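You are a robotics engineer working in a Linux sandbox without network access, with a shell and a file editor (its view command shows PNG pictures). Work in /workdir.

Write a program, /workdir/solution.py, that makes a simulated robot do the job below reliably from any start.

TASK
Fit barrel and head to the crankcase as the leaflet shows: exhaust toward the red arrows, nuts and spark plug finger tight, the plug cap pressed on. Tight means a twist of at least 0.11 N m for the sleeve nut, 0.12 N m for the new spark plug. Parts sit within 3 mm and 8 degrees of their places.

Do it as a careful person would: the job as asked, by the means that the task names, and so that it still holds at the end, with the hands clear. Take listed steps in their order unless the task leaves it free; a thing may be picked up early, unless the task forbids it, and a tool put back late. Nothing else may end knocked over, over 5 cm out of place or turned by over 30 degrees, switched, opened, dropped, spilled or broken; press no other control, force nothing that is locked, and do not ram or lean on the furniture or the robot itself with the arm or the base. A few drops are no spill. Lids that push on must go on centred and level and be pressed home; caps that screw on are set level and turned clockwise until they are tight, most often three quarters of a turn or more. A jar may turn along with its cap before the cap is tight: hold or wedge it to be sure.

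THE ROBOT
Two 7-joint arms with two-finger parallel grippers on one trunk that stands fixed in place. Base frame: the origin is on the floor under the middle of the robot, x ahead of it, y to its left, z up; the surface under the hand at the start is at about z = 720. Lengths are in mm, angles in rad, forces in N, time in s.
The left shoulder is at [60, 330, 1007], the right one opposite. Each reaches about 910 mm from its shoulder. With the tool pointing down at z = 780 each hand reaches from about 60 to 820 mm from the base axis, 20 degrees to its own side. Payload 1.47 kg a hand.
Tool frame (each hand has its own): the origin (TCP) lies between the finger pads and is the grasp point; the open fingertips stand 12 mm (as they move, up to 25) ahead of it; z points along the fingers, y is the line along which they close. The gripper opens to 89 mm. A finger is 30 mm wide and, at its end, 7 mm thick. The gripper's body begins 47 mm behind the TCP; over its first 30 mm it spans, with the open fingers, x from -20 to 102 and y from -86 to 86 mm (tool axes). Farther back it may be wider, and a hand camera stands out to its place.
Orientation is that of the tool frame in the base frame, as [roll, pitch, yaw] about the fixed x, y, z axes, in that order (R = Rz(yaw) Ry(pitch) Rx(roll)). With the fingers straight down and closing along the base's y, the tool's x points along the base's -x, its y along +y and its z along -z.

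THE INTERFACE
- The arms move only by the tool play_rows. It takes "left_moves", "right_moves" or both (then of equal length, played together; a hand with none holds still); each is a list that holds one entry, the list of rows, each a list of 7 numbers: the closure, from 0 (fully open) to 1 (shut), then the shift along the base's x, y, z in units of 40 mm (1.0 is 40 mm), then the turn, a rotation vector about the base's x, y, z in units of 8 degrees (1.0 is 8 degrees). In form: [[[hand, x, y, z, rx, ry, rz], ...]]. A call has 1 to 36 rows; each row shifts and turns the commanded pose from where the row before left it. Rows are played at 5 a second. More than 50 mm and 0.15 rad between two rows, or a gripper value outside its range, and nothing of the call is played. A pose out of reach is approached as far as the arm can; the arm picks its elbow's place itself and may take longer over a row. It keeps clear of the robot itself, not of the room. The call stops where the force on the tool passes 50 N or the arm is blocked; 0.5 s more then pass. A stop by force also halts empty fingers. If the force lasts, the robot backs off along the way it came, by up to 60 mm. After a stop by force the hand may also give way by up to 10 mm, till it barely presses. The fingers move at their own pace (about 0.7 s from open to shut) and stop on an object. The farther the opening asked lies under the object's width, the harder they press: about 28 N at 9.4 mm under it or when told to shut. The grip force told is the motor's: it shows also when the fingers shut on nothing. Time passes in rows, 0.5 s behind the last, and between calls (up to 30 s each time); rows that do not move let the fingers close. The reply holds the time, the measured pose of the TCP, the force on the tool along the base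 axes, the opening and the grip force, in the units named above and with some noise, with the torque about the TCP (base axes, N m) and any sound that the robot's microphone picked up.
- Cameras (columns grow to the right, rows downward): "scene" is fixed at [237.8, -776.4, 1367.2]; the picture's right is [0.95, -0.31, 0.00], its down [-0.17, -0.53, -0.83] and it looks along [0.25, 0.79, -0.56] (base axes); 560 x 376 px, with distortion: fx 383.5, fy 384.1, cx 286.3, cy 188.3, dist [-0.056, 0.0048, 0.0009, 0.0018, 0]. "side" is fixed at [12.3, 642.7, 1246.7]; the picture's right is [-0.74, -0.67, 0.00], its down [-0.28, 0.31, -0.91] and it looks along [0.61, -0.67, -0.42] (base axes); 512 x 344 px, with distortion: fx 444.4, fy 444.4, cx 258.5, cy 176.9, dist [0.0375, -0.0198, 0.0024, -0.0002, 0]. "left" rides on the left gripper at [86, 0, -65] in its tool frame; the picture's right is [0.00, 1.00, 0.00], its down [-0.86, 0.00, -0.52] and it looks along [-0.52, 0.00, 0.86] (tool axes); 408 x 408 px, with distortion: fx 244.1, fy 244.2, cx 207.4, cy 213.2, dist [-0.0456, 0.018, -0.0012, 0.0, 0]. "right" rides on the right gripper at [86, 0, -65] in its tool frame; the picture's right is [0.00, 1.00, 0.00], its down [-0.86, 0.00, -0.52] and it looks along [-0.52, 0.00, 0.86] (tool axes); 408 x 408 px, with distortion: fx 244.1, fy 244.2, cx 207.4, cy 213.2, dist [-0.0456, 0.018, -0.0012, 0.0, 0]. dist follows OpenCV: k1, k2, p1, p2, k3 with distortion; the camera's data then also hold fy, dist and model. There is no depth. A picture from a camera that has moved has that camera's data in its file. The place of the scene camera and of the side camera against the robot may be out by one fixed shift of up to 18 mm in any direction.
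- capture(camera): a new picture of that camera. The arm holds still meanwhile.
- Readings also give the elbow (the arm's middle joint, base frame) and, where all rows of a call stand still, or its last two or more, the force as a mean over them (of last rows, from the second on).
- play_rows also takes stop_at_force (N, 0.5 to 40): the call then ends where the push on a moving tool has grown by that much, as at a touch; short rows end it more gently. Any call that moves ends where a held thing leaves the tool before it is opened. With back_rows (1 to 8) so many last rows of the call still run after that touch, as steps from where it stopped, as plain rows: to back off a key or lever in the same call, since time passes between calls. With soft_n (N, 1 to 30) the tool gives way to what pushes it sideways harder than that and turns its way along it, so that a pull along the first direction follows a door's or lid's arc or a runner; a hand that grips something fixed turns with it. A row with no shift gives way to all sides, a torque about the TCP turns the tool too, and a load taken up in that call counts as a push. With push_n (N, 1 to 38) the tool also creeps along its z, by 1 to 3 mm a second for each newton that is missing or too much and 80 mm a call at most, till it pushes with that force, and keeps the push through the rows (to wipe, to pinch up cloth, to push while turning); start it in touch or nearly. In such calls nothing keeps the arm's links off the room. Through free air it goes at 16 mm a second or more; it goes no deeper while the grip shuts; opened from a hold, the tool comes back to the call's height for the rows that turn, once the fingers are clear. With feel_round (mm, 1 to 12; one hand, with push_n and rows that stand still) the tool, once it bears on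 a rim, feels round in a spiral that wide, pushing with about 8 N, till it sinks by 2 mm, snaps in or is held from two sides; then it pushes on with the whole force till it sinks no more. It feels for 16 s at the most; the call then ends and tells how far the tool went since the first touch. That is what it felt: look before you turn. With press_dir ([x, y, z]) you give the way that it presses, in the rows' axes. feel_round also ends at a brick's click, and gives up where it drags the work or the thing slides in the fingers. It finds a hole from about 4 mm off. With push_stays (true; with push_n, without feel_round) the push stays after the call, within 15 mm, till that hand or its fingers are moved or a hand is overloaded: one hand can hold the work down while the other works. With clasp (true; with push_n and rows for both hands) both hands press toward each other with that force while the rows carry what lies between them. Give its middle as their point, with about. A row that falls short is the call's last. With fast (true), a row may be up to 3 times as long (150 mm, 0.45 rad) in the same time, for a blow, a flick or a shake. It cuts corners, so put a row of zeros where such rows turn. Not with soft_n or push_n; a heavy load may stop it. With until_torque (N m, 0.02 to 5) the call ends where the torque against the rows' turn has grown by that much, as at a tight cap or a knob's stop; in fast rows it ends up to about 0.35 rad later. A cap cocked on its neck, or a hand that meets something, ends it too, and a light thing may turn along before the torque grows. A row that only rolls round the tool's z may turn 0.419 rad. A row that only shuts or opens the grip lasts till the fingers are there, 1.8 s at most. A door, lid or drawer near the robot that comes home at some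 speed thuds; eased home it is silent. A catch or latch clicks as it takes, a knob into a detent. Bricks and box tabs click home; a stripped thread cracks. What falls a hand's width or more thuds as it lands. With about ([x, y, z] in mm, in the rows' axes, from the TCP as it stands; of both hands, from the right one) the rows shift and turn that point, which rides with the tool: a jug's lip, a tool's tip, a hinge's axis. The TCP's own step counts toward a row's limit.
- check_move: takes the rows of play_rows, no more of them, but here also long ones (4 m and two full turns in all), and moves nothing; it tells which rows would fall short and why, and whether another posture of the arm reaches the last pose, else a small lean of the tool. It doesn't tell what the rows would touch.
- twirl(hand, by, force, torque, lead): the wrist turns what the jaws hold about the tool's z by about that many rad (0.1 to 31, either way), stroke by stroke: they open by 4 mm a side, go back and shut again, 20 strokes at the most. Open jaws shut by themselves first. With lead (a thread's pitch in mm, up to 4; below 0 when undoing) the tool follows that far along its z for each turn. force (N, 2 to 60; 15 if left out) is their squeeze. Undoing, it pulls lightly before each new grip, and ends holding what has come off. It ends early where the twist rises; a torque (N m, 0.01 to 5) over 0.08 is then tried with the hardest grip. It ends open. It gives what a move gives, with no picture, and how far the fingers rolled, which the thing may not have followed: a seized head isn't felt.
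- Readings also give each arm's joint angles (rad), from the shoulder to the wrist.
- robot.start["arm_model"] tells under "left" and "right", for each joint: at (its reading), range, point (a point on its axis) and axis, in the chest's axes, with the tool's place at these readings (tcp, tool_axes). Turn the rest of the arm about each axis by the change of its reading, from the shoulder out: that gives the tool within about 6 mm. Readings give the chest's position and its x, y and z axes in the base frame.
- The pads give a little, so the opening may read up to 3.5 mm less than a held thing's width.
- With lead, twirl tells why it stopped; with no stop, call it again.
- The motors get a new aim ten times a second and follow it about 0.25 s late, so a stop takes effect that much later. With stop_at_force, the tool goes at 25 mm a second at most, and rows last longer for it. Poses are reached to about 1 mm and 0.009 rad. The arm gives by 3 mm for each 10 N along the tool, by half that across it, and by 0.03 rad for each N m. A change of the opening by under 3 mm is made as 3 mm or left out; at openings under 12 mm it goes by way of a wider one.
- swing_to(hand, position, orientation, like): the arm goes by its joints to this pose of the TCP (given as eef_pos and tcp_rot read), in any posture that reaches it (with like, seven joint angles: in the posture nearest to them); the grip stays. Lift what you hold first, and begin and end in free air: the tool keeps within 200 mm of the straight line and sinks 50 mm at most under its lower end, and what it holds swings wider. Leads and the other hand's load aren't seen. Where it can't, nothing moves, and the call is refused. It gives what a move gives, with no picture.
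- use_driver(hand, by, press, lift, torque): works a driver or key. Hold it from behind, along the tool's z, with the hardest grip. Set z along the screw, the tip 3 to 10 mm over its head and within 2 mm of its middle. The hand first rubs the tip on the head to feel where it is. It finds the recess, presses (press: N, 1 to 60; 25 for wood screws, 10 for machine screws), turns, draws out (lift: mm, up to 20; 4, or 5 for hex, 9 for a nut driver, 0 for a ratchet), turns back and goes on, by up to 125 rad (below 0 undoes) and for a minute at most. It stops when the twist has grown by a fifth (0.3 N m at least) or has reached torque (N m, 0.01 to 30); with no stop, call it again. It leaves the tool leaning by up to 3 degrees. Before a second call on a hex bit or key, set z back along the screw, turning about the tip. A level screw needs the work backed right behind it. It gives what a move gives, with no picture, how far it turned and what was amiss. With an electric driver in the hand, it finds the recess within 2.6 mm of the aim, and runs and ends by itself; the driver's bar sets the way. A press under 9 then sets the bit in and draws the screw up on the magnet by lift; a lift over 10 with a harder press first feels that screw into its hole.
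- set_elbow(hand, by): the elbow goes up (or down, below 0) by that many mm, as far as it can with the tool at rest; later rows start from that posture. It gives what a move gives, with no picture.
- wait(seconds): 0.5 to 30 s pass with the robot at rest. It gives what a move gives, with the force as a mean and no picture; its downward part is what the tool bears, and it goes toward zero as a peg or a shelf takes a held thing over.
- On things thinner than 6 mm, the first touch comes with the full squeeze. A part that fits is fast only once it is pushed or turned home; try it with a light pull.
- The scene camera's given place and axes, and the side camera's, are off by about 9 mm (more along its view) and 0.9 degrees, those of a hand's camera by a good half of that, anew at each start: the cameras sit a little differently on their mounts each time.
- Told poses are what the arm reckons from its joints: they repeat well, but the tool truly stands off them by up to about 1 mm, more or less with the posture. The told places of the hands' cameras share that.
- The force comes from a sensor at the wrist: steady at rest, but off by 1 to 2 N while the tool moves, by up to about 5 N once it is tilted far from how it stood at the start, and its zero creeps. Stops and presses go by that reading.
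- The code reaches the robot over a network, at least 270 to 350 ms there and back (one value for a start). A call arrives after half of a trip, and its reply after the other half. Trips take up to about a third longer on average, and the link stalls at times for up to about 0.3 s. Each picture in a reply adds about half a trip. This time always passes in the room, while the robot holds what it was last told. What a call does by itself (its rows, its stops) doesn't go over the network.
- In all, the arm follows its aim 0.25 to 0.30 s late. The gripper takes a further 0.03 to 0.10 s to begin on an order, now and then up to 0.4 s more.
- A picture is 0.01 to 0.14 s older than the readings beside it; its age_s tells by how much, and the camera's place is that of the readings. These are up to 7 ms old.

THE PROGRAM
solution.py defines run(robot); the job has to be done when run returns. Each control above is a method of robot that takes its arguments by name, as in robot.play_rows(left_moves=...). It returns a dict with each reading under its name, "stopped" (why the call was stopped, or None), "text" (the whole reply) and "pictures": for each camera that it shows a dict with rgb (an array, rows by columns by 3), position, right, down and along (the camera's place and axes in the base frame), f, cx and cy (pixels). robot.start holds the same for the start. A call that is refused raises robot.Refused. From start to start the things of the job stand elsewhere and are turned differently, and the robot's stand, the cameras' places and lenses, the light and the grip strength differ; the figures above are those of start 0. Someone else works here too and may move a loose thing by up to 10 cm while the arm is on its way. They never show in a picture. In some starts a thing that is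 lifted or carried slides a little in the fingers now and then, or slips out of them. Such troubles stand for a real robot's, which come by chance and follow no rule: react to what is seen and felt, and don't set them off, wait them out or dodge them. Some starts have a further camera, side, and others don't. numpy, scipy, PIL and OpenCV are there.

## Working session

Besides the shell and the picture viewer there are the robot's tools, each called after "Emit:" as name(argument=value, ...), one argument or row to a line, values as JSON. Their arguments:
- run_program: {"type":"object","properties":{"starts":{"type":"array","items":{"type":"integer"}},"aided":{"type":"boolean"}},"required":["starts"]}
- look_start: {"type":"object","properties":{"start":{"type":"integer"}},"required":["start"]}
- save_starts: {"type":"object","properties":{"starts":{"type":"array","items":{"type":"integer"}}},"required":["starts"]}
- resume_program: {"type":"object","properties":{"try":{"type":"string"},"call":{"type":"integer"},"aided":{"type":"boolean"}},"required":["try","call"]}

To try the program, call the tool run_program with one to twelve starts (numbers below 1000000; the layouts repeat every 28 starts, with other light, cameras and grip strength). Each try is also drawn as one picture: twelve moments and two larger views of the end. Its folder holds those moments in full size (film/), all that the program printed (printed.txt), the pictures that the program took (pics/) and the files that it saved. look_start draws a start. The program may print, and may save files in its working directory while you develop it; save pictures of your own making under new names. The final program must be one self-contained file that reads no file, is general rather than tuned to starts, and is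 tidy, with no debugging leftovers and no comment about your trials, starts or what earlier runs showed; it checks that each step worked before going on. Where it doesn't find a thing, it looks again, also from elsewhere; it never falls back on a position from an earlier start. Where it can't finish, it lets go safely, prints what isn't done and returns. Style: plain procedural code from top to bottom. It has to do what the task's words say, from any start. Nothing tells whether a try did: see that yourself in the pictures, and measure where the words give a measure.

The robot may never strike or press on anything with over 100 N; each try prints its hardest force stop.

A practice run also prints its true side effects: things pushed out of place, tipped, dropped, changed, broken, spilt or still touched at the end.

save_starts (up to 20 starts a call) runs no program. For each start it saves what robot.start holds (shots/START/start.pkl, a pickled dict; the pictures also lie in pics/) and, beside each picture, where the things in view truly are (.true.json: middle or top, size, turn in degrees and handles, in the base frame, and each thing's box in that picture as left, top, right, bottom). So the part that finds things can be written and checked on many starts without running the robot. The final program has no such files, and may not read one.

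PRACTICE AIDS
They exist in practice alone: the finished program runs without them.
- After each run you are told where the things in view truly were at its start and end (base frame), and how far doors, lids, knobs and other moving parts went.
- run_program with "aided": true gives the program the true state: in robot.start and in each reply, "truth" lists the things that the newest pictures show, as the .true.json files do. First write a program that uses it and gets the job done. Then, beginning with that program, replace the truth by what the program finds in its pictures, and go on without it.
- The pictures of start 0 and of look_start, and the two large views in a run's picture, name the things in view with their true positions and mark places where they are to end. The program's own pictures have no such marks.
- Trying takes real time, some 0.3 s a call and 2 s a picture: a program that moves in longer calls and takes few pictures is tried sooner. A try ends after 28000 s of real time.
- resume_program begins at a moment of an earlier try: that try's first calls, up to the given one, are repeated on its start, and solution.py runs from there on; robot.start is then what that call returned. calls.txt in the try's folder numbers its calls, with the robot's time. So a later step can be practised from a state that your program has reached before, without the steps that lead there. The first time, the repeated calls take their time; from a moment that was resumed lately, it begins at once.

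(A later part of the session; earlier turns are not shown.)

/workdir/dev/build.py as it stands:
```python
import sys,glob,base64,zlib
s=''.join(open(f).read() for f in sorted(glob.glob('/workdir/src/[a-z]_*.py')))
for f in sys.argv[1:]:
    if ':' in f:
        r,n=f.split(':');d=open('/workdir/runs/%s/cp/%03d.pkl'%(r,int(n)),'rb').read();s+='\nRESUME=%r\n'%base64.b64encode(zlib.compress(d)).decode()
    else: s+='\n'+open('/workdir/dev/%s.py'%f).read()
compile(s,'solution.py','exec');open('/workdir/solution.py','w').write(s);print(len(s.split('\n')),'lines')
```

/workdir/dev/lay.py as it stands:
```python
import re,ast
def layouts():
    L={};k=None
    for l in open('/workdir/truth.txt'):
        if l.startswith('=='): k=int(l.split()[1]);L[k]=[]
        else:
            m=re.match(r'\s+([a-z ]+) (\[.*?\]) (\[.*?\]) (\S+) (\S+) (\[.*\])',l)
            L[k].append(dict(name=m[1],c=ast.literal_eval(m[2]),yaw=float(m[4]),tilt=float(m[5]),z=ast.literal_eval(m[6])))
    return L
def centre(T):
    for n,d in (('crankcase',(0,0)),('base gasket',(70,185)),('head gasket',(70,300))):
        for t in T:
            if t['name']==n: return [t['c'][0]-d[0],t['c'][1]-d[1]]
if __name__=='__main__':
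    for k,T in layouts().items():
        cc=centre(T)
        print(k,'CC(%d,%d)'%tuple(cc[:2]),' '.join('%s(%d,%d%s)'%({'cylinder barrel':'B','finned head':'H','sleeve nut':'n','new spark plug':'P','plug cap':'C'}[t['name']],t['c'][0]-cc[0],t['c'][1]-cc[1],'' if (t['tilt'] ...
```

```bash
cd /workdir && cat src/e_hand.py src/y_main.py; cat /tmp/t.py; cat dev/data.py dev/mock.py
```

```text
# ---------------------------------------------------------------- handling

def felt(hand):
    """The force on the tool; a mean, where the last call gave one."""
    return np.array(W['now'].get(hand + '_mean force', W['now'][hand + '_contact_force']), float)


def gripping(hand):
    return opening(hand) > W['asked'][hand] + 1.5 and W['now'][hand + '_grip_force'] > 8


def slide(hand, distance, step, limit):
    """Lowers the hand in steps, giving way sideways, till it is that far down or is held up; returns the way left."""
    play(hand, [STILL] * 2)
    zero, left, give = felt(hand), distance, np.zeros(3)
    bottom = pose(hand)[0][2] - distance
    for _ in range(int(2 * distance / step) + 12):
        length = min(step, left)
        rows = int(np.ceil(length / 2))
        guard = dict(stop_at_force=min(limit + 2, 40)) if rows > 1 else {}
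        stopped = play(hand, [((give - length * UP) / rows, np.zeros(3))] * rows + [STILL] * 2, **guard)
        before, left, push = left, pose(hand)[0][2] - bottom, felt(hand) - zero
        if left < 0.5 or (before - left < 1 if stopped else push[2] > limit):
            break
        give = 0.12 * push * [1, 1, 0] * (np.hypot(*push[:2]) > 1.2 and not stopped)
    return left


def take(part, grip):
    """Takes a loose part with a planned grip, put right by a last look, and lifts it."""
    hand, name, kind = grip['hand'], part['kind'], KINDS[part['kind']]
    go(hand, grip['q'], grip['p'] + grip['rise'] * UP, grip['R'], grip['opening'])
    p, R, score = fit([look(hand)], *outline(part), part['p'], part['R'], (4, 4, 0, 0, 0, 6 * (name != 'washer')))
    turned = R @ part['R'].T
    if score < 0.35 or np.linalg.norm(p - part['p']) > 6 or np.linalg.norm(rotvec(turned)) > 0.2:
        raise Trouble('the %s is not where it was' % name)
    goal, Rg = p + turned @ (grip['p'] - part['p']), turned @ grip['R']
    part.update(p=p, R=R)
    settle(hand, np.zeros(3), goal + (grip['rise'] - 6) * UP, Rg, 0.6)
    left = slide(hand, pose(hand)[0][2] - goal[2], 30, 6)
    if left < 2.5:
        jaws(hand, max(grip['width'] - kind['squeeze'], 0))
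    if left >= 2.5 or not gripping(hand) or ('rough' not in grip and abs(opening(hand) - grip['width']) > 4):
        jaws(hand, grip['opening'])
        shift(hand, grip['rise'] * UP)
        raise Trouble('the fingers did not get hold of the %s' % name)
    missed = Rg.T @ (pose(hand)[0] - goal) * [1, 0, 1]
    W['held'] = dict(in_tool(goal + Rg @ missed, Rg, part), hand=hand, had=part['R'])
    W['loose'] = [each for each in W['loose'] if each is not part]
    must_move(hand, goal + grip['rise'] * UP, step=8)
    if not gripping(hand):
        raise Trouble('the %s slipped out of the fingers' % name)


def load_pose():
    """The place and axes of the held part."""
    held = W['held']
    p, R = pose(held['hand'])
    return p + R @ held['p'], R @ held['R']


def measure_load():
    """Measures how the part sits in the fingers; its depth in the picture is trusted only where it has slid."""
    held = W['held']
    hand, kind = held['hand'], KINDS[held['kind']]
    if not gripping(hand):
        raise Trouble('the %s slipped out of the fingers' % held['kind'])
    view, (p, R), (tcp, Rt) = look(hand), load_pose(), pose(hand)
    ray = unit(p - view['place'])
    basis = np.array([unit(np.cross(Rt[:, 1], ray)), np.cross(ray, unit(np.cross(Rt[:, 1], ray))), ray]).T
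    best = fit([view], kind['shape'], kind['colour'], p, R, (1, 0.5, 0.25, 0.5, 1, 0.5), (5, 3, 2, 2), basis)
    if best[2] > 0.3:
        held.update(in_tool(tcp, Rt, dict(held, p=best[0], R=best[1])))
    return view


def let_go(lift):
    hand = W['held']['hand']
    jaws(hand, min(opening(hand) + 9, OPEN))
    W['held'] = None
    must_move(hand, pose(hand)[0] + lift * UP, step=10)


def lay_down(place):
    """Lays the held part on a free spot of the board."""
    held = W['held']
    hand, name = held['hand'], held['kind']
    for option in laying_options(hand, held, place, opening(hand))[:1]:
        travel(hand, option['q'], option['p'], option['R'])
        slide(hand, 29, 30, 5)
        p, R = load_pose()
        W['loose'].insert(0, dict(kind=name, p=resting(name, p), R=lying(heading(R[:, 2])) if 'radius' in KINDS[name] else R))
        return let_go(30)
    raise Trouble('no room to lay the %s down' % name)


def fetch(name, place):
    """Takes a part of this kind so that it can be fitted; one that lies awkwardly is first laid somewhere better."""
    for shifts in range(4):
        if not loose(name):
            raise Trouble('no %s was found' % name)
        part = loose(name)[W['dice'].integers(len(loose(name))) if W['shuffle'] and not shifts else 0]
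        grip = plan_fitting(part, place) if examine(part) else None
        if grip:
            return take(part, grip)
        take(part, dict(plan_shifting(part, place), rough=True))
        lay_down(place)
    raise Trouble('the %s could not be laid so as to fit it' % name)


def upright(hand):
    """The tool's axes, turned so that the held part is upright and, if it is square, in line with the studs."""
    axes = load_pose()[1]
    R = align(axes[:, 2], UP)
    if KINDS[W['held']['kind']]['width'] > 25:
        R = turn(UP, 45 - (heading(W['engine'][1].T @ R @ axes[:, 0]) + 45) % 90) @ R
    return R @ pose(hand)[1]


# Where round its aim (mm) a part is tried in turn, until it goes on.
FEELING = np.vstack([np.zeros(3), 1.3 * turn(UP, [0, 180, 60, 240, 120, 300])[:, :, 0],
                     2.4 * turn(UP, [30, 210, 90, 270, 150, 330])[:, :, 0], 2.7 * turn(UP, [0, 180, 60, 240, 120, 300])[:, :, 0]])


def put_on(place):
    """Brings the held part over its place, feels for the way on, slides it down and lets go."""
    held = W['held']
    hand, name, kind = held['hand'], held['kind'], KINDS[held['kind']]
    measure_load()
    seats = seat_options(hand, held, place, held['had'])
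    if not seats:
        raise Trouble('the %s cannot be fitted in this grip' % name)
    travel(hand, seats[0]['q'], seats[0]['p'], seats[0]['R'])
    for k, offset in enumerate(FEELING):
        if k % 7 == 0:
            view, aim = measure_load(), place * [1, 1, 0] + (kind['entry'] + 2.5) * UP
            if 'head' in W['built']:
                p, _, score = fit([view], HEAD, 'light', at(0, 0, HEAD_FOOT), W['exhaust'], (1, 1, 0, 0, 0, 0), (3, 2, 2))
                aim += (p - at(0, 0, HEAD_FOOT)) * (score > 0.4)
            R = upright(hand)
        settle(hand, held['p'], aim + offset, R)
        if slide(hand, 6, 0.8, kind['touch']) < 1:
            break
        shift(hand, (aim[2] + 1 - load_pose()[0][2]) * UP)
    else:
        raise Trouble('the %s did not go on' % name)
    seated = kind['low'] == kind['home']
    slide(hand, load_pose()[0][2] - kind['low'] + 3 * seated, kind['step'], kind['push'])
    if seated and load_pose()[0][2] > kind['home'] + 3:
        raise Trouble('the %s did not go home' % name)
    W['on'] = True
    let_go(kind['entry'] - kind['low'] + 14)


def twist(hand, place):
    """The torque on the tool about the upright axis through a place."""
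    return W['now'][hand + '_wrist_torque'][2] + np.cross(pose(hand)[0] - place, felt(hand))[2] / 1000


def screw_in(name, place):
    """Turns a nut or the plug clockwise, stroke by stroke, until it is tight."""
    top, width, depth, pitch = THREADS[name]
    spot, wide, mine = place * [1, 1, 0] + top * UP, 1.155 * width + 7, W['built'].pop(name + str(place))
    try:
        hand, tilt, first, sweep, q = plan_strokes(spot, width, depth)
    finally:
        W['built'][name + str(place)] = mine

    def grip_pose(turned):
        return pinch(spot + pitch * (sweep - turned) / 360 * UP, first - turned, tilt, depth, width)

    def arc(start, end, **guard):
        """Lets the jaws move, then turns the hand round the part; an open hand is first put back on the arc."""
        count = int(np.ceil(abs(end - start) / (8.4 if tilt else 23.7)))
        p, R = map(np.array, zip(pose(hand), *map(grip_pose, np.linspace(start, end, count + 1))))
        rows = list(zip(np.diff(p, axis=0), rotvec(R[1:] @ R[:-1].transpose(0, 2, 1))))
        rows[0] = tuple(0.7 * part for part in rows[0]) if not gripping(hand) else STILL
        return play(hand, [STILL] + rows + [STILL] * 2, **guard)

    p, R = grip_pose(0)
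    go(hand, q, p + 30 * UP, R, wide)
    settle(hand, np.zeros(3), p + 24 * UP, R, 0.6)
    if slide(hand, pose(hand)[0][2] - p[2], 30, 5) > 2:
        raise Trouble('the fingers did not get round the %s' % name)
    turned = 0
    for _ in range(14 * 360 // sweep):
        zero, pull = twist(hand, spot), felt(hand)
        W['asked'][hand] = width - 12
        while turned < sweep - 1:
            stopped = arc(turned, sweep, until_torque=0.15)
            if not gripping(hand):
                raise Trouble('the %s is not in the fingers' % name)
            turned = (first - heading(pose(hand)[1][:, 0] * [1, 1, 0]) + 60) % 360 - 60
            for _ in range(6 if stopped or twist(hand, spot) - zero > 0.07 else 0):
                if twist(hand, spot) - zero > FINGER_TIGHT:
                    jaws(hand, wide)
                    return must_move(hand, pose(hand)[0] + 30 * UP, step=10)
                arc(turned, turned + 2.5)
                turned += 2.5
        spot += 0.08 * (felt(hand) - pull) * [1, 1, 0]
        start = (turned + 30 * (opening(hand) > 1.07 * width) + 5) % 60 - 5
        W['asked'][hand] = wide
        arc(turned, start)
        turned = start
    raise Trouble('the %s did not get tight' % name)


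# Of each threaded part: the height of its hexagon's top when home, its width, how deep it is gripped, its pitch.
THREADS = {'nut': (952.4, 14, 10.5, 1.25), 'plug': (957, 21, 9, 1.)}
FINGER_TIGHT = 0.19


# ------------------------------------------------------------------ the job

def begin(robot):
    W.clear()
    W.update(robot=robot, now=robot.start, dice=np.random.default_rng(0), shuffle=0., busy=None, held=None, loose=[],
             unseen=[], leaflet=None, built={}, mount={}, wood={}, asked=dict.fromkeys(HANDS, OPEN), on=False,
             wanted=['base gasket', 'barrel', 'head gasket', 'head'] + ['washer'] * 4 + ['nut'] * 4 + ['plug', 'cap'],
             fixtures={'bench': block([0, 0], 2000, 2000, 950, R=np.eye(3)),
                       'beyond': block([1100, 0], 500, 2000, 1200, R=np.eye(3))})
    learn_arms(robot.start)
    W['home'] = {hand: inverse(hand, shoulder(hand)[None] * [1, 1.7, 1] + [190, 0, 90],
                               tool(40 * np.sign(shoulder(hand)[1]))[None])[0][0] for hand in HANDS}


def note_built(name, place, home):
    """Enters the room that a part takes on the engine, when it is home or only put on."""
    built, extra = W['built'], 0 if home else 9
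    if name == 'barrel':
        built.update(barrel=block(place, 45, 45, BARREL_TOP, corner=16),
                     exhaust=block(place - 57 * W['exhaust'][:, 0], 14, 14, 873, 843))
    if name == 'head':
        built.update(head=block(place, 45, 45, 930.6, corner=10), boss=block(place, 13.7, 13.7, 940.2, corner=13.7))
    if name == 'plug':
        built['insulator'] = block(place, 6, 6, 995.5 + extra, corner=6)
    if name in ('nut', 'plug', 'cap'):
        radius, top = {'nut': (8, 952.5), 'plug': (12, 957.2), 'cap': (10, 1014)}[name]
        built[name + str(place)] = block(place, radius, radius, top + extra, corner=radius)


def height_on_engine(name, place):
    """Looks at a part on the engine; returns the height at which it sits, or None if it does not show there."""
    kind = KINDS[name]
    home = place * [1, 1, 0] + kind['home'] * UP
    if name == 'washer':
        look_at(home + 25 * UP, UP + unit(home - at(0, 0, home[2])) * 0.25, 130)
        return kind['home']
    rod = 'radius' in kind
    for towards in ((-1.2, 0, 1), (-0.6, 1, 1), (-0.6, -1, 1)) if rod else ((-0.4, 0, 1), (0, 0.4, 1), (0, -0.4, 1)):
        view = look_at(home * [1, 1, 0] + max(home[2] + 30 * rod, STUD_TOP + 8) * UP, towards, 150)
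        p, R, score = max((fit([view], kind['shape'], kind['colour'], home + rise * UP, W['exhaust'],
                               (0.3, 0.3, 6, 0, 0, 20 * (name != 'cap')) if rod else (2, 2, 2, 0, 0, 2)) for rise in (0, 7)),
                          key=lambda each: each[2])
        if score > 0.35:
            if name in ('barrel', 'head') and np.linalg.norm(p - home) < 3.5:
                W['engine'] = (p * [1, 1, 0], W['engine'][1])
            return p[2]
    return None


def install(name, place):
    """Fits one part and checks it; what an earlier attempt got done is not done again."""
    if not W['on']:
        if not W['held']:
            fetch(name, place)
        put_on(place)
    note_built(name, place, False)
    if name in THREADS:
        screw_in(name, place)
    height = height_on_engine(name, place)
    if height is None:
        raise Trouble('the %s does not show in its place' % name)
    if abs(height - KINDS[name]['home']) > 3.5:
        print('the %s sits %.1f mm off its place' % (name, height - KINDS[name]['home']))
    note_built(name, place, True)


def get_clear():
    """Opens a hand that grips something fixed, and lifts it till it and its load are clear of things."""
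    hand = W['busy']
    if W['held'] and not gripping(hand):
        W['held'] = None
    if not W['held'] and gripping(hand):
        jaws(hand, min(opening(hand) + 9, OPEN))
    if W['held'] and np.linalg.norm((load_pose()[0] - at(0, 0, 0))[:2]) < 50:
        shift(hand, max(KINDS[W['held']['kind']]['entry'] + 14 - load_pose()[0][2], 0) * UP, step=5, stop_at_force=15)
    for _ in range(4):
        balls = np.vstack([hand_balls(max(opening(hand), 12)), load_balls(hand)])
        if hand_gap(*(each[None] for each in pose(hand)), balls, obstacles(unseen=False))[0] < 8:
            shift(hand, 15 * UP, step=5, stop_at_force=15)


def recover(name, place):
    """After a trouble: frees the hand, lays down what it can take again, and looks at the loose parts anew."""
    get_clear()
    if W['held'] and name not in HOLDERS:
        lay_down(place)
    if not W['held']:
        survey()


def do_job():
    while W['wanted']:
        name = W['wanted'][0]
        place = at(*STUDS[4 - W['wanted'].count(name)]) if name in ('washer', 'nut') else at(0, 0, 0)
        for attempt in range(6):
            try:
                W['shuffle'] = float(attempt)
                if attempt:
                    recover(name, place)
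                install(name, place)
                break
            except Trouble as trouble:
                print(trouble)
        else:
            raise Trouble('the %s could not be fitted' % name)
        W['wanted'].pop(0)
        W['on'] = False
        checkpoint(name)


def run(robot):
    begin(robot)
    try:
        find_engine()
        survey()
        checkpoint('survey')
        do_job()
    except Trouble as trouble:
        print('Stopped: %s. Not done: %s.' % (trouble, ', '.join(W['wanted'])))
    for hand in HANDS:
        park(hand)
exec(open('/workdir/dev/data.py').read())
for s in S:
    T,sv,cv=data(s);q=list(sv[-5:]);t0=time.time()
    W['wanted']=['base gasket', 'barrel', 'head gasket', 'head'] + ['washer'] * 4 + ['nut'] * 4 + ['plug', 'cap']
    def look_at(*a,**k):
        if not q: raise Trouble('')
        return q.pop(0)
    _p=print;print=lambda *a,**k:None
    survey();print=_p
    print(s,'%.0fs'%(time.time()-t0),W['leaflet'][0][0]-at(0,0,0)[0],*['%s%.0f'%(p['kind'][0],min(np.linalg.norm((p['p']-t['p'])[:2]) for t in T if t['kind']==p['kind']))+('/%.0f'%((heading(p['R'][:,0])-heading([t for t in T if t['kind']==p['kind']][0]['R'][:,0])+90)%180-90) if p['kind']=='head' else '') for p in W['loose']],end='  ')
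    for p in W['loose']:
        if p['kind'] in ('nut','plug','cap'):
            q=[v for v in cv if abs(np.linalg.norm(v['place']-p['p'])-(150 if p['kind']=='nut' else 190))<9 and np.linalg.norm(project(v,p['p'])-[204,204])<150]
            if q:
                t=min(T,key=lambda t:np.linalg.norm(t['p']-p['p']));print=lambda *a,**k:None;n=len(q)
                try: r=examine(p)
                except Trouble as e: r=e
                print=_p;print(p['kind'],n,r,(p['p']-t['p']).round(1),'%.2f'%(p['R'][:,2]@t['R'][:,2]),end='; ')
    print()
exec(open('/workdir/dev/dv.py').read())
import sys;sys.path.insert(0,'/workdir/dev');import lay
exec(open('/workdir/dev/off.py').read())
def data(s):
    world(s%28);T=W['loose'];V=load('023_start%d'%s);place_engine(*W['engine'])
    vs=[v for v in V.values() if 'calibrate' not in v['where']];n=sum('find_engine' in v['where'] for v in vs)
    if s==1:
        for t in T:
            if t['kind']=='cap': t['p']=np.array([342,96,742.]);t['R']=turn(UP,-49+90)@turn([0,1,0],90)
    return T,vs[:n+5],vs[n+5:]
S=[1,3,10,11,21,23,25,55]
"""kinematic stand-in for the robot: moves as told, pictures are blank"""
import numpy as np,pickle
class Mock:
    class Refused(Exception): pass
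    def __init__(s,G,start):
        s.G=G;s.start=pickle.load(open('/workdir/shots/%d/start.pkl'%start,'rb'));s.r=dict(s.start);s.r['stopped']=None;s.r['text']='';s.n=0
    def put(s,h,q,p,R):
        s.r=dict(s.r);s.r[h+'_joint angles']=q.tolist();s.r[h+'_eef_pos']=p.tolist();s.r[h+'_tcp_rot']=s.G['Rotation'].from_matrix(R).as_euler('xyz').tolist();s.r['clock']+=2
    def swing_to(s,hand,position,orientation,like):
        G=s.G;p=np.array(position);R=G['Rotation'].from_euler('xyz',orientation).as_matrix();q,e=G['inverse'](hand,p[None],R[None],np.array(like),30)
        if e[0]>2: raise s.Refused('reach')
        s.put(hand,q[0],p,R);return s.r
    def play_rows(s,left_moves=None,right_moves=None,**k):
        G=s.G;h='left' if left_moves else 'right';rows=np.array((left_moves or right_moves)[0]);p,R=G['pose'](h);q=G['joints'](h)
        for r in rows:
            roll=np.linalg.norm(np.cross(r[4:],R[:,2]))<.02
            if np.linalg.norm(r[1:4])>1.25 or np.radians(8*np.linalg.norm(r[4:]))>(.419 if roll else .15): raise s.Refused('row too long')
            p=p+40*r[1:4];R=G['Rotation'].from_rotvec(np.radians(8*r[4:])).as_matrix()@R;q,e=G['inverse'](h,p[None],R[None],q,30);q=q[0]
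            if e[0]>2: print('mock: short by',e[0])
        s.put(h,q,p,R);s.r[h+'_gripper_width']=max(88.8*(1-rows[-1,0]),s.width(h));s.r[h+'_grip_force']=25*(s.width(h)>88.8*(1-rows[-1,0]));return s.r
    def width(s,h): return 0
    def wait(s,seconds): return s.r
    def capture(s,camera): return dict(s.r,pictures={camera:s.start['pictures'][camera]})
```

View /workdir/start0/pics/000_scene.png

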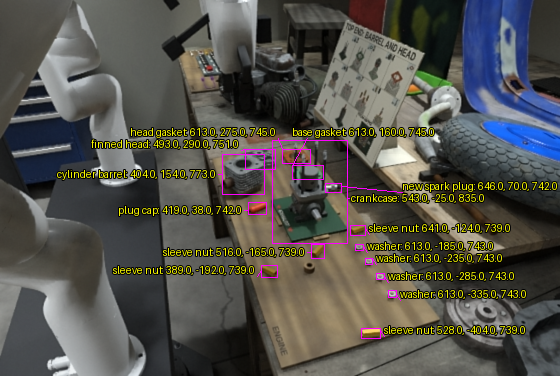

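```bash
cd /workdir && sed -i '/^def lying(yaw): return/d' dev/dv.py && time python /tmp/t.py; python dev/lay.py | head -40
```

```text
1 6s 179.24082185102884 b0 b0 h1 h0/1 w1 w1 w0 w1 n1 n1 n0 n1 p3 c102  nut 2 True [-0.4 -0.3  0. ] -0.99; nut 2 True [-0.6 -0.3 -0.3] 1.00; plug 1 True [ 0.1 -0.9  0.8] -0.67; cap 1 True [51.2 -2.9  3. ] 0.93; 
3 6s 175.911196533498 b1 b1 h1 h1/0 w1 w1 w1 w1 n1 n3 n1 n1 p3 c3  
10 6s 181.73110720808052 b0 b1 h2 h1/1 w0 w1 w1 w1 n0 n1 n2 n2 p3 c1  nut 2 True [-0.1 -0.1  0. ] -1.00; plug 1 True [0.8 0.2 0. ] 1.00; cap 1 True [0.7 1.5 0. ] 0.07; 
11 5s 181.0390049582195 b1 b1 h2 h2/0 w1 w0 w0 w0 n1 n1 n0 n0 p1 c1  nut 2 True [-0.  -0.3  0. ] -1.00; nut 2 True [ 0.7 -0.6  0. ] -0.99; plug 1 True [ 0.8 -0.5 -2. ] 0.80; cap 1 True [-3.5  5.1  0. ] 0.98; 
21 5s 170.01052523232119 b0 b1 h2 h1/-0 w1 w1 w1 w1 n1 n1 n1 n2 p1 c3  nut 2 True [-0.5  0.  -0.1] 0.31; nut 2 True [0.4 0.3 0. ] -0.94; plug 2 True [-0.7  0.8  0. ] 1.00; cap 1 True [-4.6  4.4  0. ] -0.10; 
23 5s 163.1579350456958 b1 b1 h3 h1/-0 w0 w0 w1 w0 n0 n1 n1 n0 p2 c4  nut 2 False [-0.5 -0.5  0. ] -0.43; plug 1 True [-2.3  0.   0. ] 1.00; cap 1 True [-0.4 -0.9  0. ] 0.02; 
25 5s 180.97082372060544 b2 b1 h3 h1/0 w2 w3 w3 w3 n1 n2 n2 n5 p1 c5  nut 2 True [ 0.2 -0.5  0. ] -0.94; nut 1 True [ 1.1 -0.8  0. ] -0.99; plug 1 True [0.5 0.2 0. ] 1.00; cap 1 True [ 1.  -0.2  0. ] 0.34; 
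55 6s 170.17696291627726 b1 b1 h2 h2/0 w1 w1 w1 w0 n0 n1 n0 n1 p3 c4  nut 2 True [-0.4 -0.2  0. ] -0.95; nut 2 True [-1.   0.4  0. ] -0.99; plug 1 True [-0.3 -0.7  0. ] 1.00; cap 1 True [-4.9  5.   0. ] 0.03; 
0 CC(543,-25) B(-139,179) H(-50,315) n(-154,-167) n(-27,-140) n(-15,-379) n(98,-99) P(103,95) C(-124,63)
1 CC(393,325) B(-82,310) H(-150,17) n(-147,-316) n(153,-21,t180 z737) n(-7,-334) n(40,-156) P(143,-254,t74 z735) C(-96,-319)
2 CC(493,25) B(-67,180) H(-97,300) n(-27,-155) n(115,-36) n(-72,-304) n(-33,-354) P(-103,-98) C(-140,-229)
3 CC(693,-25) B(-67,180) H(-34,354) n(164,-4,t90 z727) n(54,-379) n(-39,-315) n(-131,-210) P(-137,33) C(-59,-131)
4 CC(693,25) B(-140,133) H(-92,339) n(-118,-339) n(-122,-165) n(145,-212,t117 z734) n(-26,-154) P(-135,10) C(-3,-275)
5 CC(543,75) B(-133,176) H(-130,347) n(-78,-222) n(128,-25) n(121,-228) n(-114,-13) P(32,-140) C(15,-360)
6 CC(493,25) B(-121,176) H(-112,357) n(-61,-319) n(-155,-228) n(-145,-70) n(-125,-122) P(-40,-353) C(57,-388)
7 CC(693,25) B(-67,180) H(-79,361) n(-22,-237) n(-129,71) n(-155,-101) n(-109,-315) P(37,-355) C(-125,-254)
8 CC(493,25) B(-67,180) H(-109,354) n(-130,-138) n(8,-267) n(-163,-182) n(-28,-266) P(-45,-376) C(3,-186)
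9 CC(493,-75) B(-97,186) H(-50,315) n(-112,-99) n(147,1,t90 z727) n(-42,-349) n(-111,-219) P(-156,-289) C(-112,-156)
10 CC(593,-25) B(-67,180) H(-113,317) n(141,57,t126 z736) n(98,-3) n(-117,-337) n(-70,-318) P(-144,-226) C(-129,-117)
11 CC(643,-25) B(-78,178) H(-93,352) n(-137,-186) n(73,-348) n(-71,-122) n(-32,-156) P(-104,-12,t106 z744) C(-29,-326)
12 CC(493,25) B(-93,177) H(-134,310) n(-112,22) n(-58,-283) n(-138,-159) n(-111,-327) P(-100,-272) C(105,-19)
13 CC(593,-75) B(-56,228) H(-124,361) n(109,-207) n(-101,-157) n(-159,-14) n(119,-99) P(-55,-353) C(-7,-116)
14 CC(543,75) B(-135,190) H(-32,347) n(9,-271) n(-59,-226) n(153,-106,t90 z727) n(98,-353) P(68,-401,t90 z731) C(22,-344)
15 CC(693,25) B(-86,212) H(-31,365) n(40,-125) n(130,-218) n(70,-382) n(48,-345) P(-141,12) C(-102,-161)
16 CC(493,25) B(-67,180) H(-70,343) n(112,-136) n(-37,-325) n(4,-383) n(146,-255,t64 z734) P(-154,-76) C(-101,-63)
17 CC(643,-25) B(-98,172) H(-81,317) n(-128,-249) n(-11,-112) n(-55,-353) n(40,-348) P(77,-353) C(-17,-377)
18 CC(593,-25) B(-110,181) H(-50,315) n(-142,-272) n(55,118) n(-46,-376) n(124,-228) P(-95,-214) C(-55,-133)
19 CC(493,25) B(-94,189) H(-57,357) n(-95,-298) n(-34,-218) n(114,-131) n(-105,-173) P(-132,-214) C(-17,-345)
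20 CC(643,-75) B(-67,180) H(-132,321) n(105,-90) n(-59,-302) n(-158,-155) n(42,-387) P(-122,-230) C(-29,-268)
21 CC(493,25) B(-67,180) H(-110,370) n(98,-376) n(-130,-332) n(-130,-144) n(142,-68,t126 z736) P(-129,82) C(-159,28)
22 CC(593,-75) B(-67,180) H(-41,295) n(-65,-262) n(-146,92) n(101,-222) n(-93,-301) P(-163,-42) C(-100,-341)
23 CC(493,-75) B(-112,186) H(-44,362) n(126,-279) n(103,7) n(-100,-347) n(-114,-150) P(116,49) C(130,-173)
24 CC(543,-25) B(-118,180) H(-109,345) n(-60,-154) n(-104,-105) n(129,3) n(-83,-363) P(-33,-282) C(-159,-69)
25 CC(493,25) B(-61,227) H(-61,362) n(-1,127) n(59,-399,t90 z727) n(-130,-84) n(-104,-309) P(-157,-15) C(21,-195)
26 CC(593,25) B(-83,175) H(-119,345) n(-39,-202) n(110,52) n(-22,-254) n(-102,-320) P(-102,-268) C(-52,-141)
27 CC(593,-175) B(-127,188) H(-54,368) n(97,-123) n(-59,-375) n(25,-139) n(54,-359) P(-20,-151) C(-22,-209)
real	0m47.923s
user	0m48.003s
sys	0m0.348s
```

```bash
cd /workdir && python dev/build.py wrap
```

```text
1691 lines
```

Emit:
run_program(
  starts=[0,2],
)

```text
start 0: the program ran to its end; ended at 2059 s after 1105 calls; force stops 0; side effects: none; picture: runs/024_start0/film.png
truly, at the start (base frame, mm): base gasket middle [613.0, 160.0, 745.0], turned -90.0 degrees; cylinder barrel middle [404.0, 154.0, 773.0], turned -66.0 degrees; head gasket middle [613.0, 275.0, 745.0], turned -90.0 degrees; finned head middle [493.0, 290.0, 751.0], turned -90.0 degrees; washer middle [613.0, -185.0, 743.0], turned -90.0 degrees; washer middle [613.0, -235.0, 743.0], turned -90.0 degrees; washer middle [613.0, -285.0, 743.0], turned -90.0 degrees; washer middle [613.0, -335.0, 743.0], turned -90.0 degrees; sleeve nut middle [389.0, -192.0, 739.0], turned -153.0 degrees; sleeve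 nut middle [516.0, -165.0, 739.0], turned -55.0 degrees; sleeve nut middle [528.0, -404.0, 739.0], turned 65.0 degrees; sleeve nut middle [641.0, -124.0, 739.0], turned -85.0 degrees; new spark plug middle [646.0, 70.0, 742.0], turned 164.0 degrees; plug cap middle [419.0, 38.0, 742.0], turned -164.0 degrees; crankcase middle [543.0, -25.0, 835.0], turned -90.0 degrees
truly, at the end (base frame, mm): base gasket middle [543.0, -25.0, 829.0], turned -90.0 degrees; cylinder barrel middle [531.0, -25.0, 860.0], turned -90.0 degrees; head gasket middle [543.0, -24.0, 902.0], turned -90.0 degrees; finned head middle [543.0, -25.0, 922.0], turned -90.0 degrees; sleeve nut middle [516.0, -52.0, 936.0], turned 108.0 degrees; sleeve nut middle [516.0, 2.0, 936.0], turned -133.0 degrees; sleeve nut middle [570.0, -52.0, 936.0], turned 107.0 degrees; sleeve nut middle [570.0, 2.0, 936.0], turned 111.0 degrees; new spark plug middle [543.0, -25.0, 962.0], turned -117.0 degrees; plug cap middle [543.0, -25.0, 990.0], turned -126.0 degrees
7: no free way for the left arm
80: the base gasket sits 4.4 mm off its place
93: the barrel's exhaust was not found
122: the barrel's exhaust was not found
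150: the barrel's exhaust was not found
170: the barrel's exhaust was not found
194: the barrel's exhaust was not found
350: the fingers did not get hold of the washer
470: the fingers did not get hold of the washer
926: no free way for the left arm
1069: the left hand did not get where it was sent (None)

start 2: the program ran to its end; ended at 2970 s after 1664 calls; force stops 0; side effects: none; picture: runs/024_start2/film.png
truly, at the start (base frame, mm): base gasket middle [563.0, 210.0, 745.0], turned -90.0 degrees; cylinder barrel middle [426.0, 205.0, 773.0], turned -90.0 degrees; head gasket middle [563.0, 325.0, 745.0], turned -90.0 degrees; finned head middle [396.0, 325.0, 751.0], turned -153.0 degrees; washer middle [563.0, -135.0, 743.0], turned -90.0 degrees; washer middle [563.0, -185.0, 743.0], turned -90.0 degrees; washer middle [563.0, -235.0, 743.0], turned -90.0 degrees; washer middle [563.0, -285.0, 743.0], turned -90.0 degrees; sleeve nut middle [466.0, -130.0, 739.0], turned 145.0 degrees; sleeve nut middle [608.0, -11.0, 739.0], turned 50.0 degrees; sleeve nut middle [421.0, -279.0, 739.0], turned -104.0 degrees; sleeve nut middle [460.0, -329.0, 739.0], turned 137.0 degrees; new spark plug middle [390.0, -73.0, 742.0], turned 103.0 degrees; plug cap middle [353.0, -204.0, 742.0], turned -116.0 degrees; crankcase middle [493.0, 25.0, 835.0], turned -90.0 degrees; leaflet middle [742.0, 215.0, 995.0], turned -90.0 degrees
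truly, at the end (base frame, mm): base gasket middle [494.0, 25.0, 829.0], turned -90.0 degrees; cylinder barrel middle [481.0, 25.0, 860.0], turned -90.0 degrees; head gasket middle [493.0, 26.0, 902.0], turned -90.0 degrees; finned head middle [494.0, 25.0, 922.0], turned -91.0 degrees; washer middle [466.0, 52.0, 918.0], turned -23.0 degrees; washer middle [467.0, -2.0, 918.0], turned -22.0 degrees; washer middle [520.0, -2.0, 918.0], turned -36.0 degrees; washer middle [520.0, 52.0, 918.0], turned -11.0 degrees; sleeve nut middle [467.0, -2.0, 936.0], turned 112.0 degrees; sleeve nut middle [467.0, 52.0, 936.0], turned 47.0 degrees; sleeve nut middle [521.0, -2.0, 936.0], turned -135.0 degrees; sleeve nut middle [521.0, 52.0, 936.0], turned 113.0 degrees; new spark plug middle [494.0, 25.0, 962.0], turned 128.0 degrees; plug cap middle [860.0, 216.0, 730.0], turned 22.0 degrees; spark plug middle [641.0, 551.0, 926.0], turned -90.0 degrees
72: the barrel's exhaust was not found
94: the barrel's exhaust was not found
116: the barrel's exhaust was not found
135: the barrel's exhaust was not found
156: the barrel's exhaust was not found
solution.py:1312: RuntimeWarning: divide by zero encountered in divide
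  stopped = play(hand, [((give - length * UP) / rows, np.zeros(3))] * rows + [STILL] * 2, **guard)
solution.py:1312: RuntimeWarning: invalid value encountered in divide
  stopped = play(hand, [((give - length * UP) / rows, np.zeros(3))] * rows + [STILL] * 2, **guard)
934: no free way for the right arm
934: no free way for the right arm
1142: no free way for the right arm
1391: the cap did not go on
1493: the cap does not show in its place
1531: the cap does not show in its place
1574: the cap does not show in its place
1621: the cap does not show in its place
```

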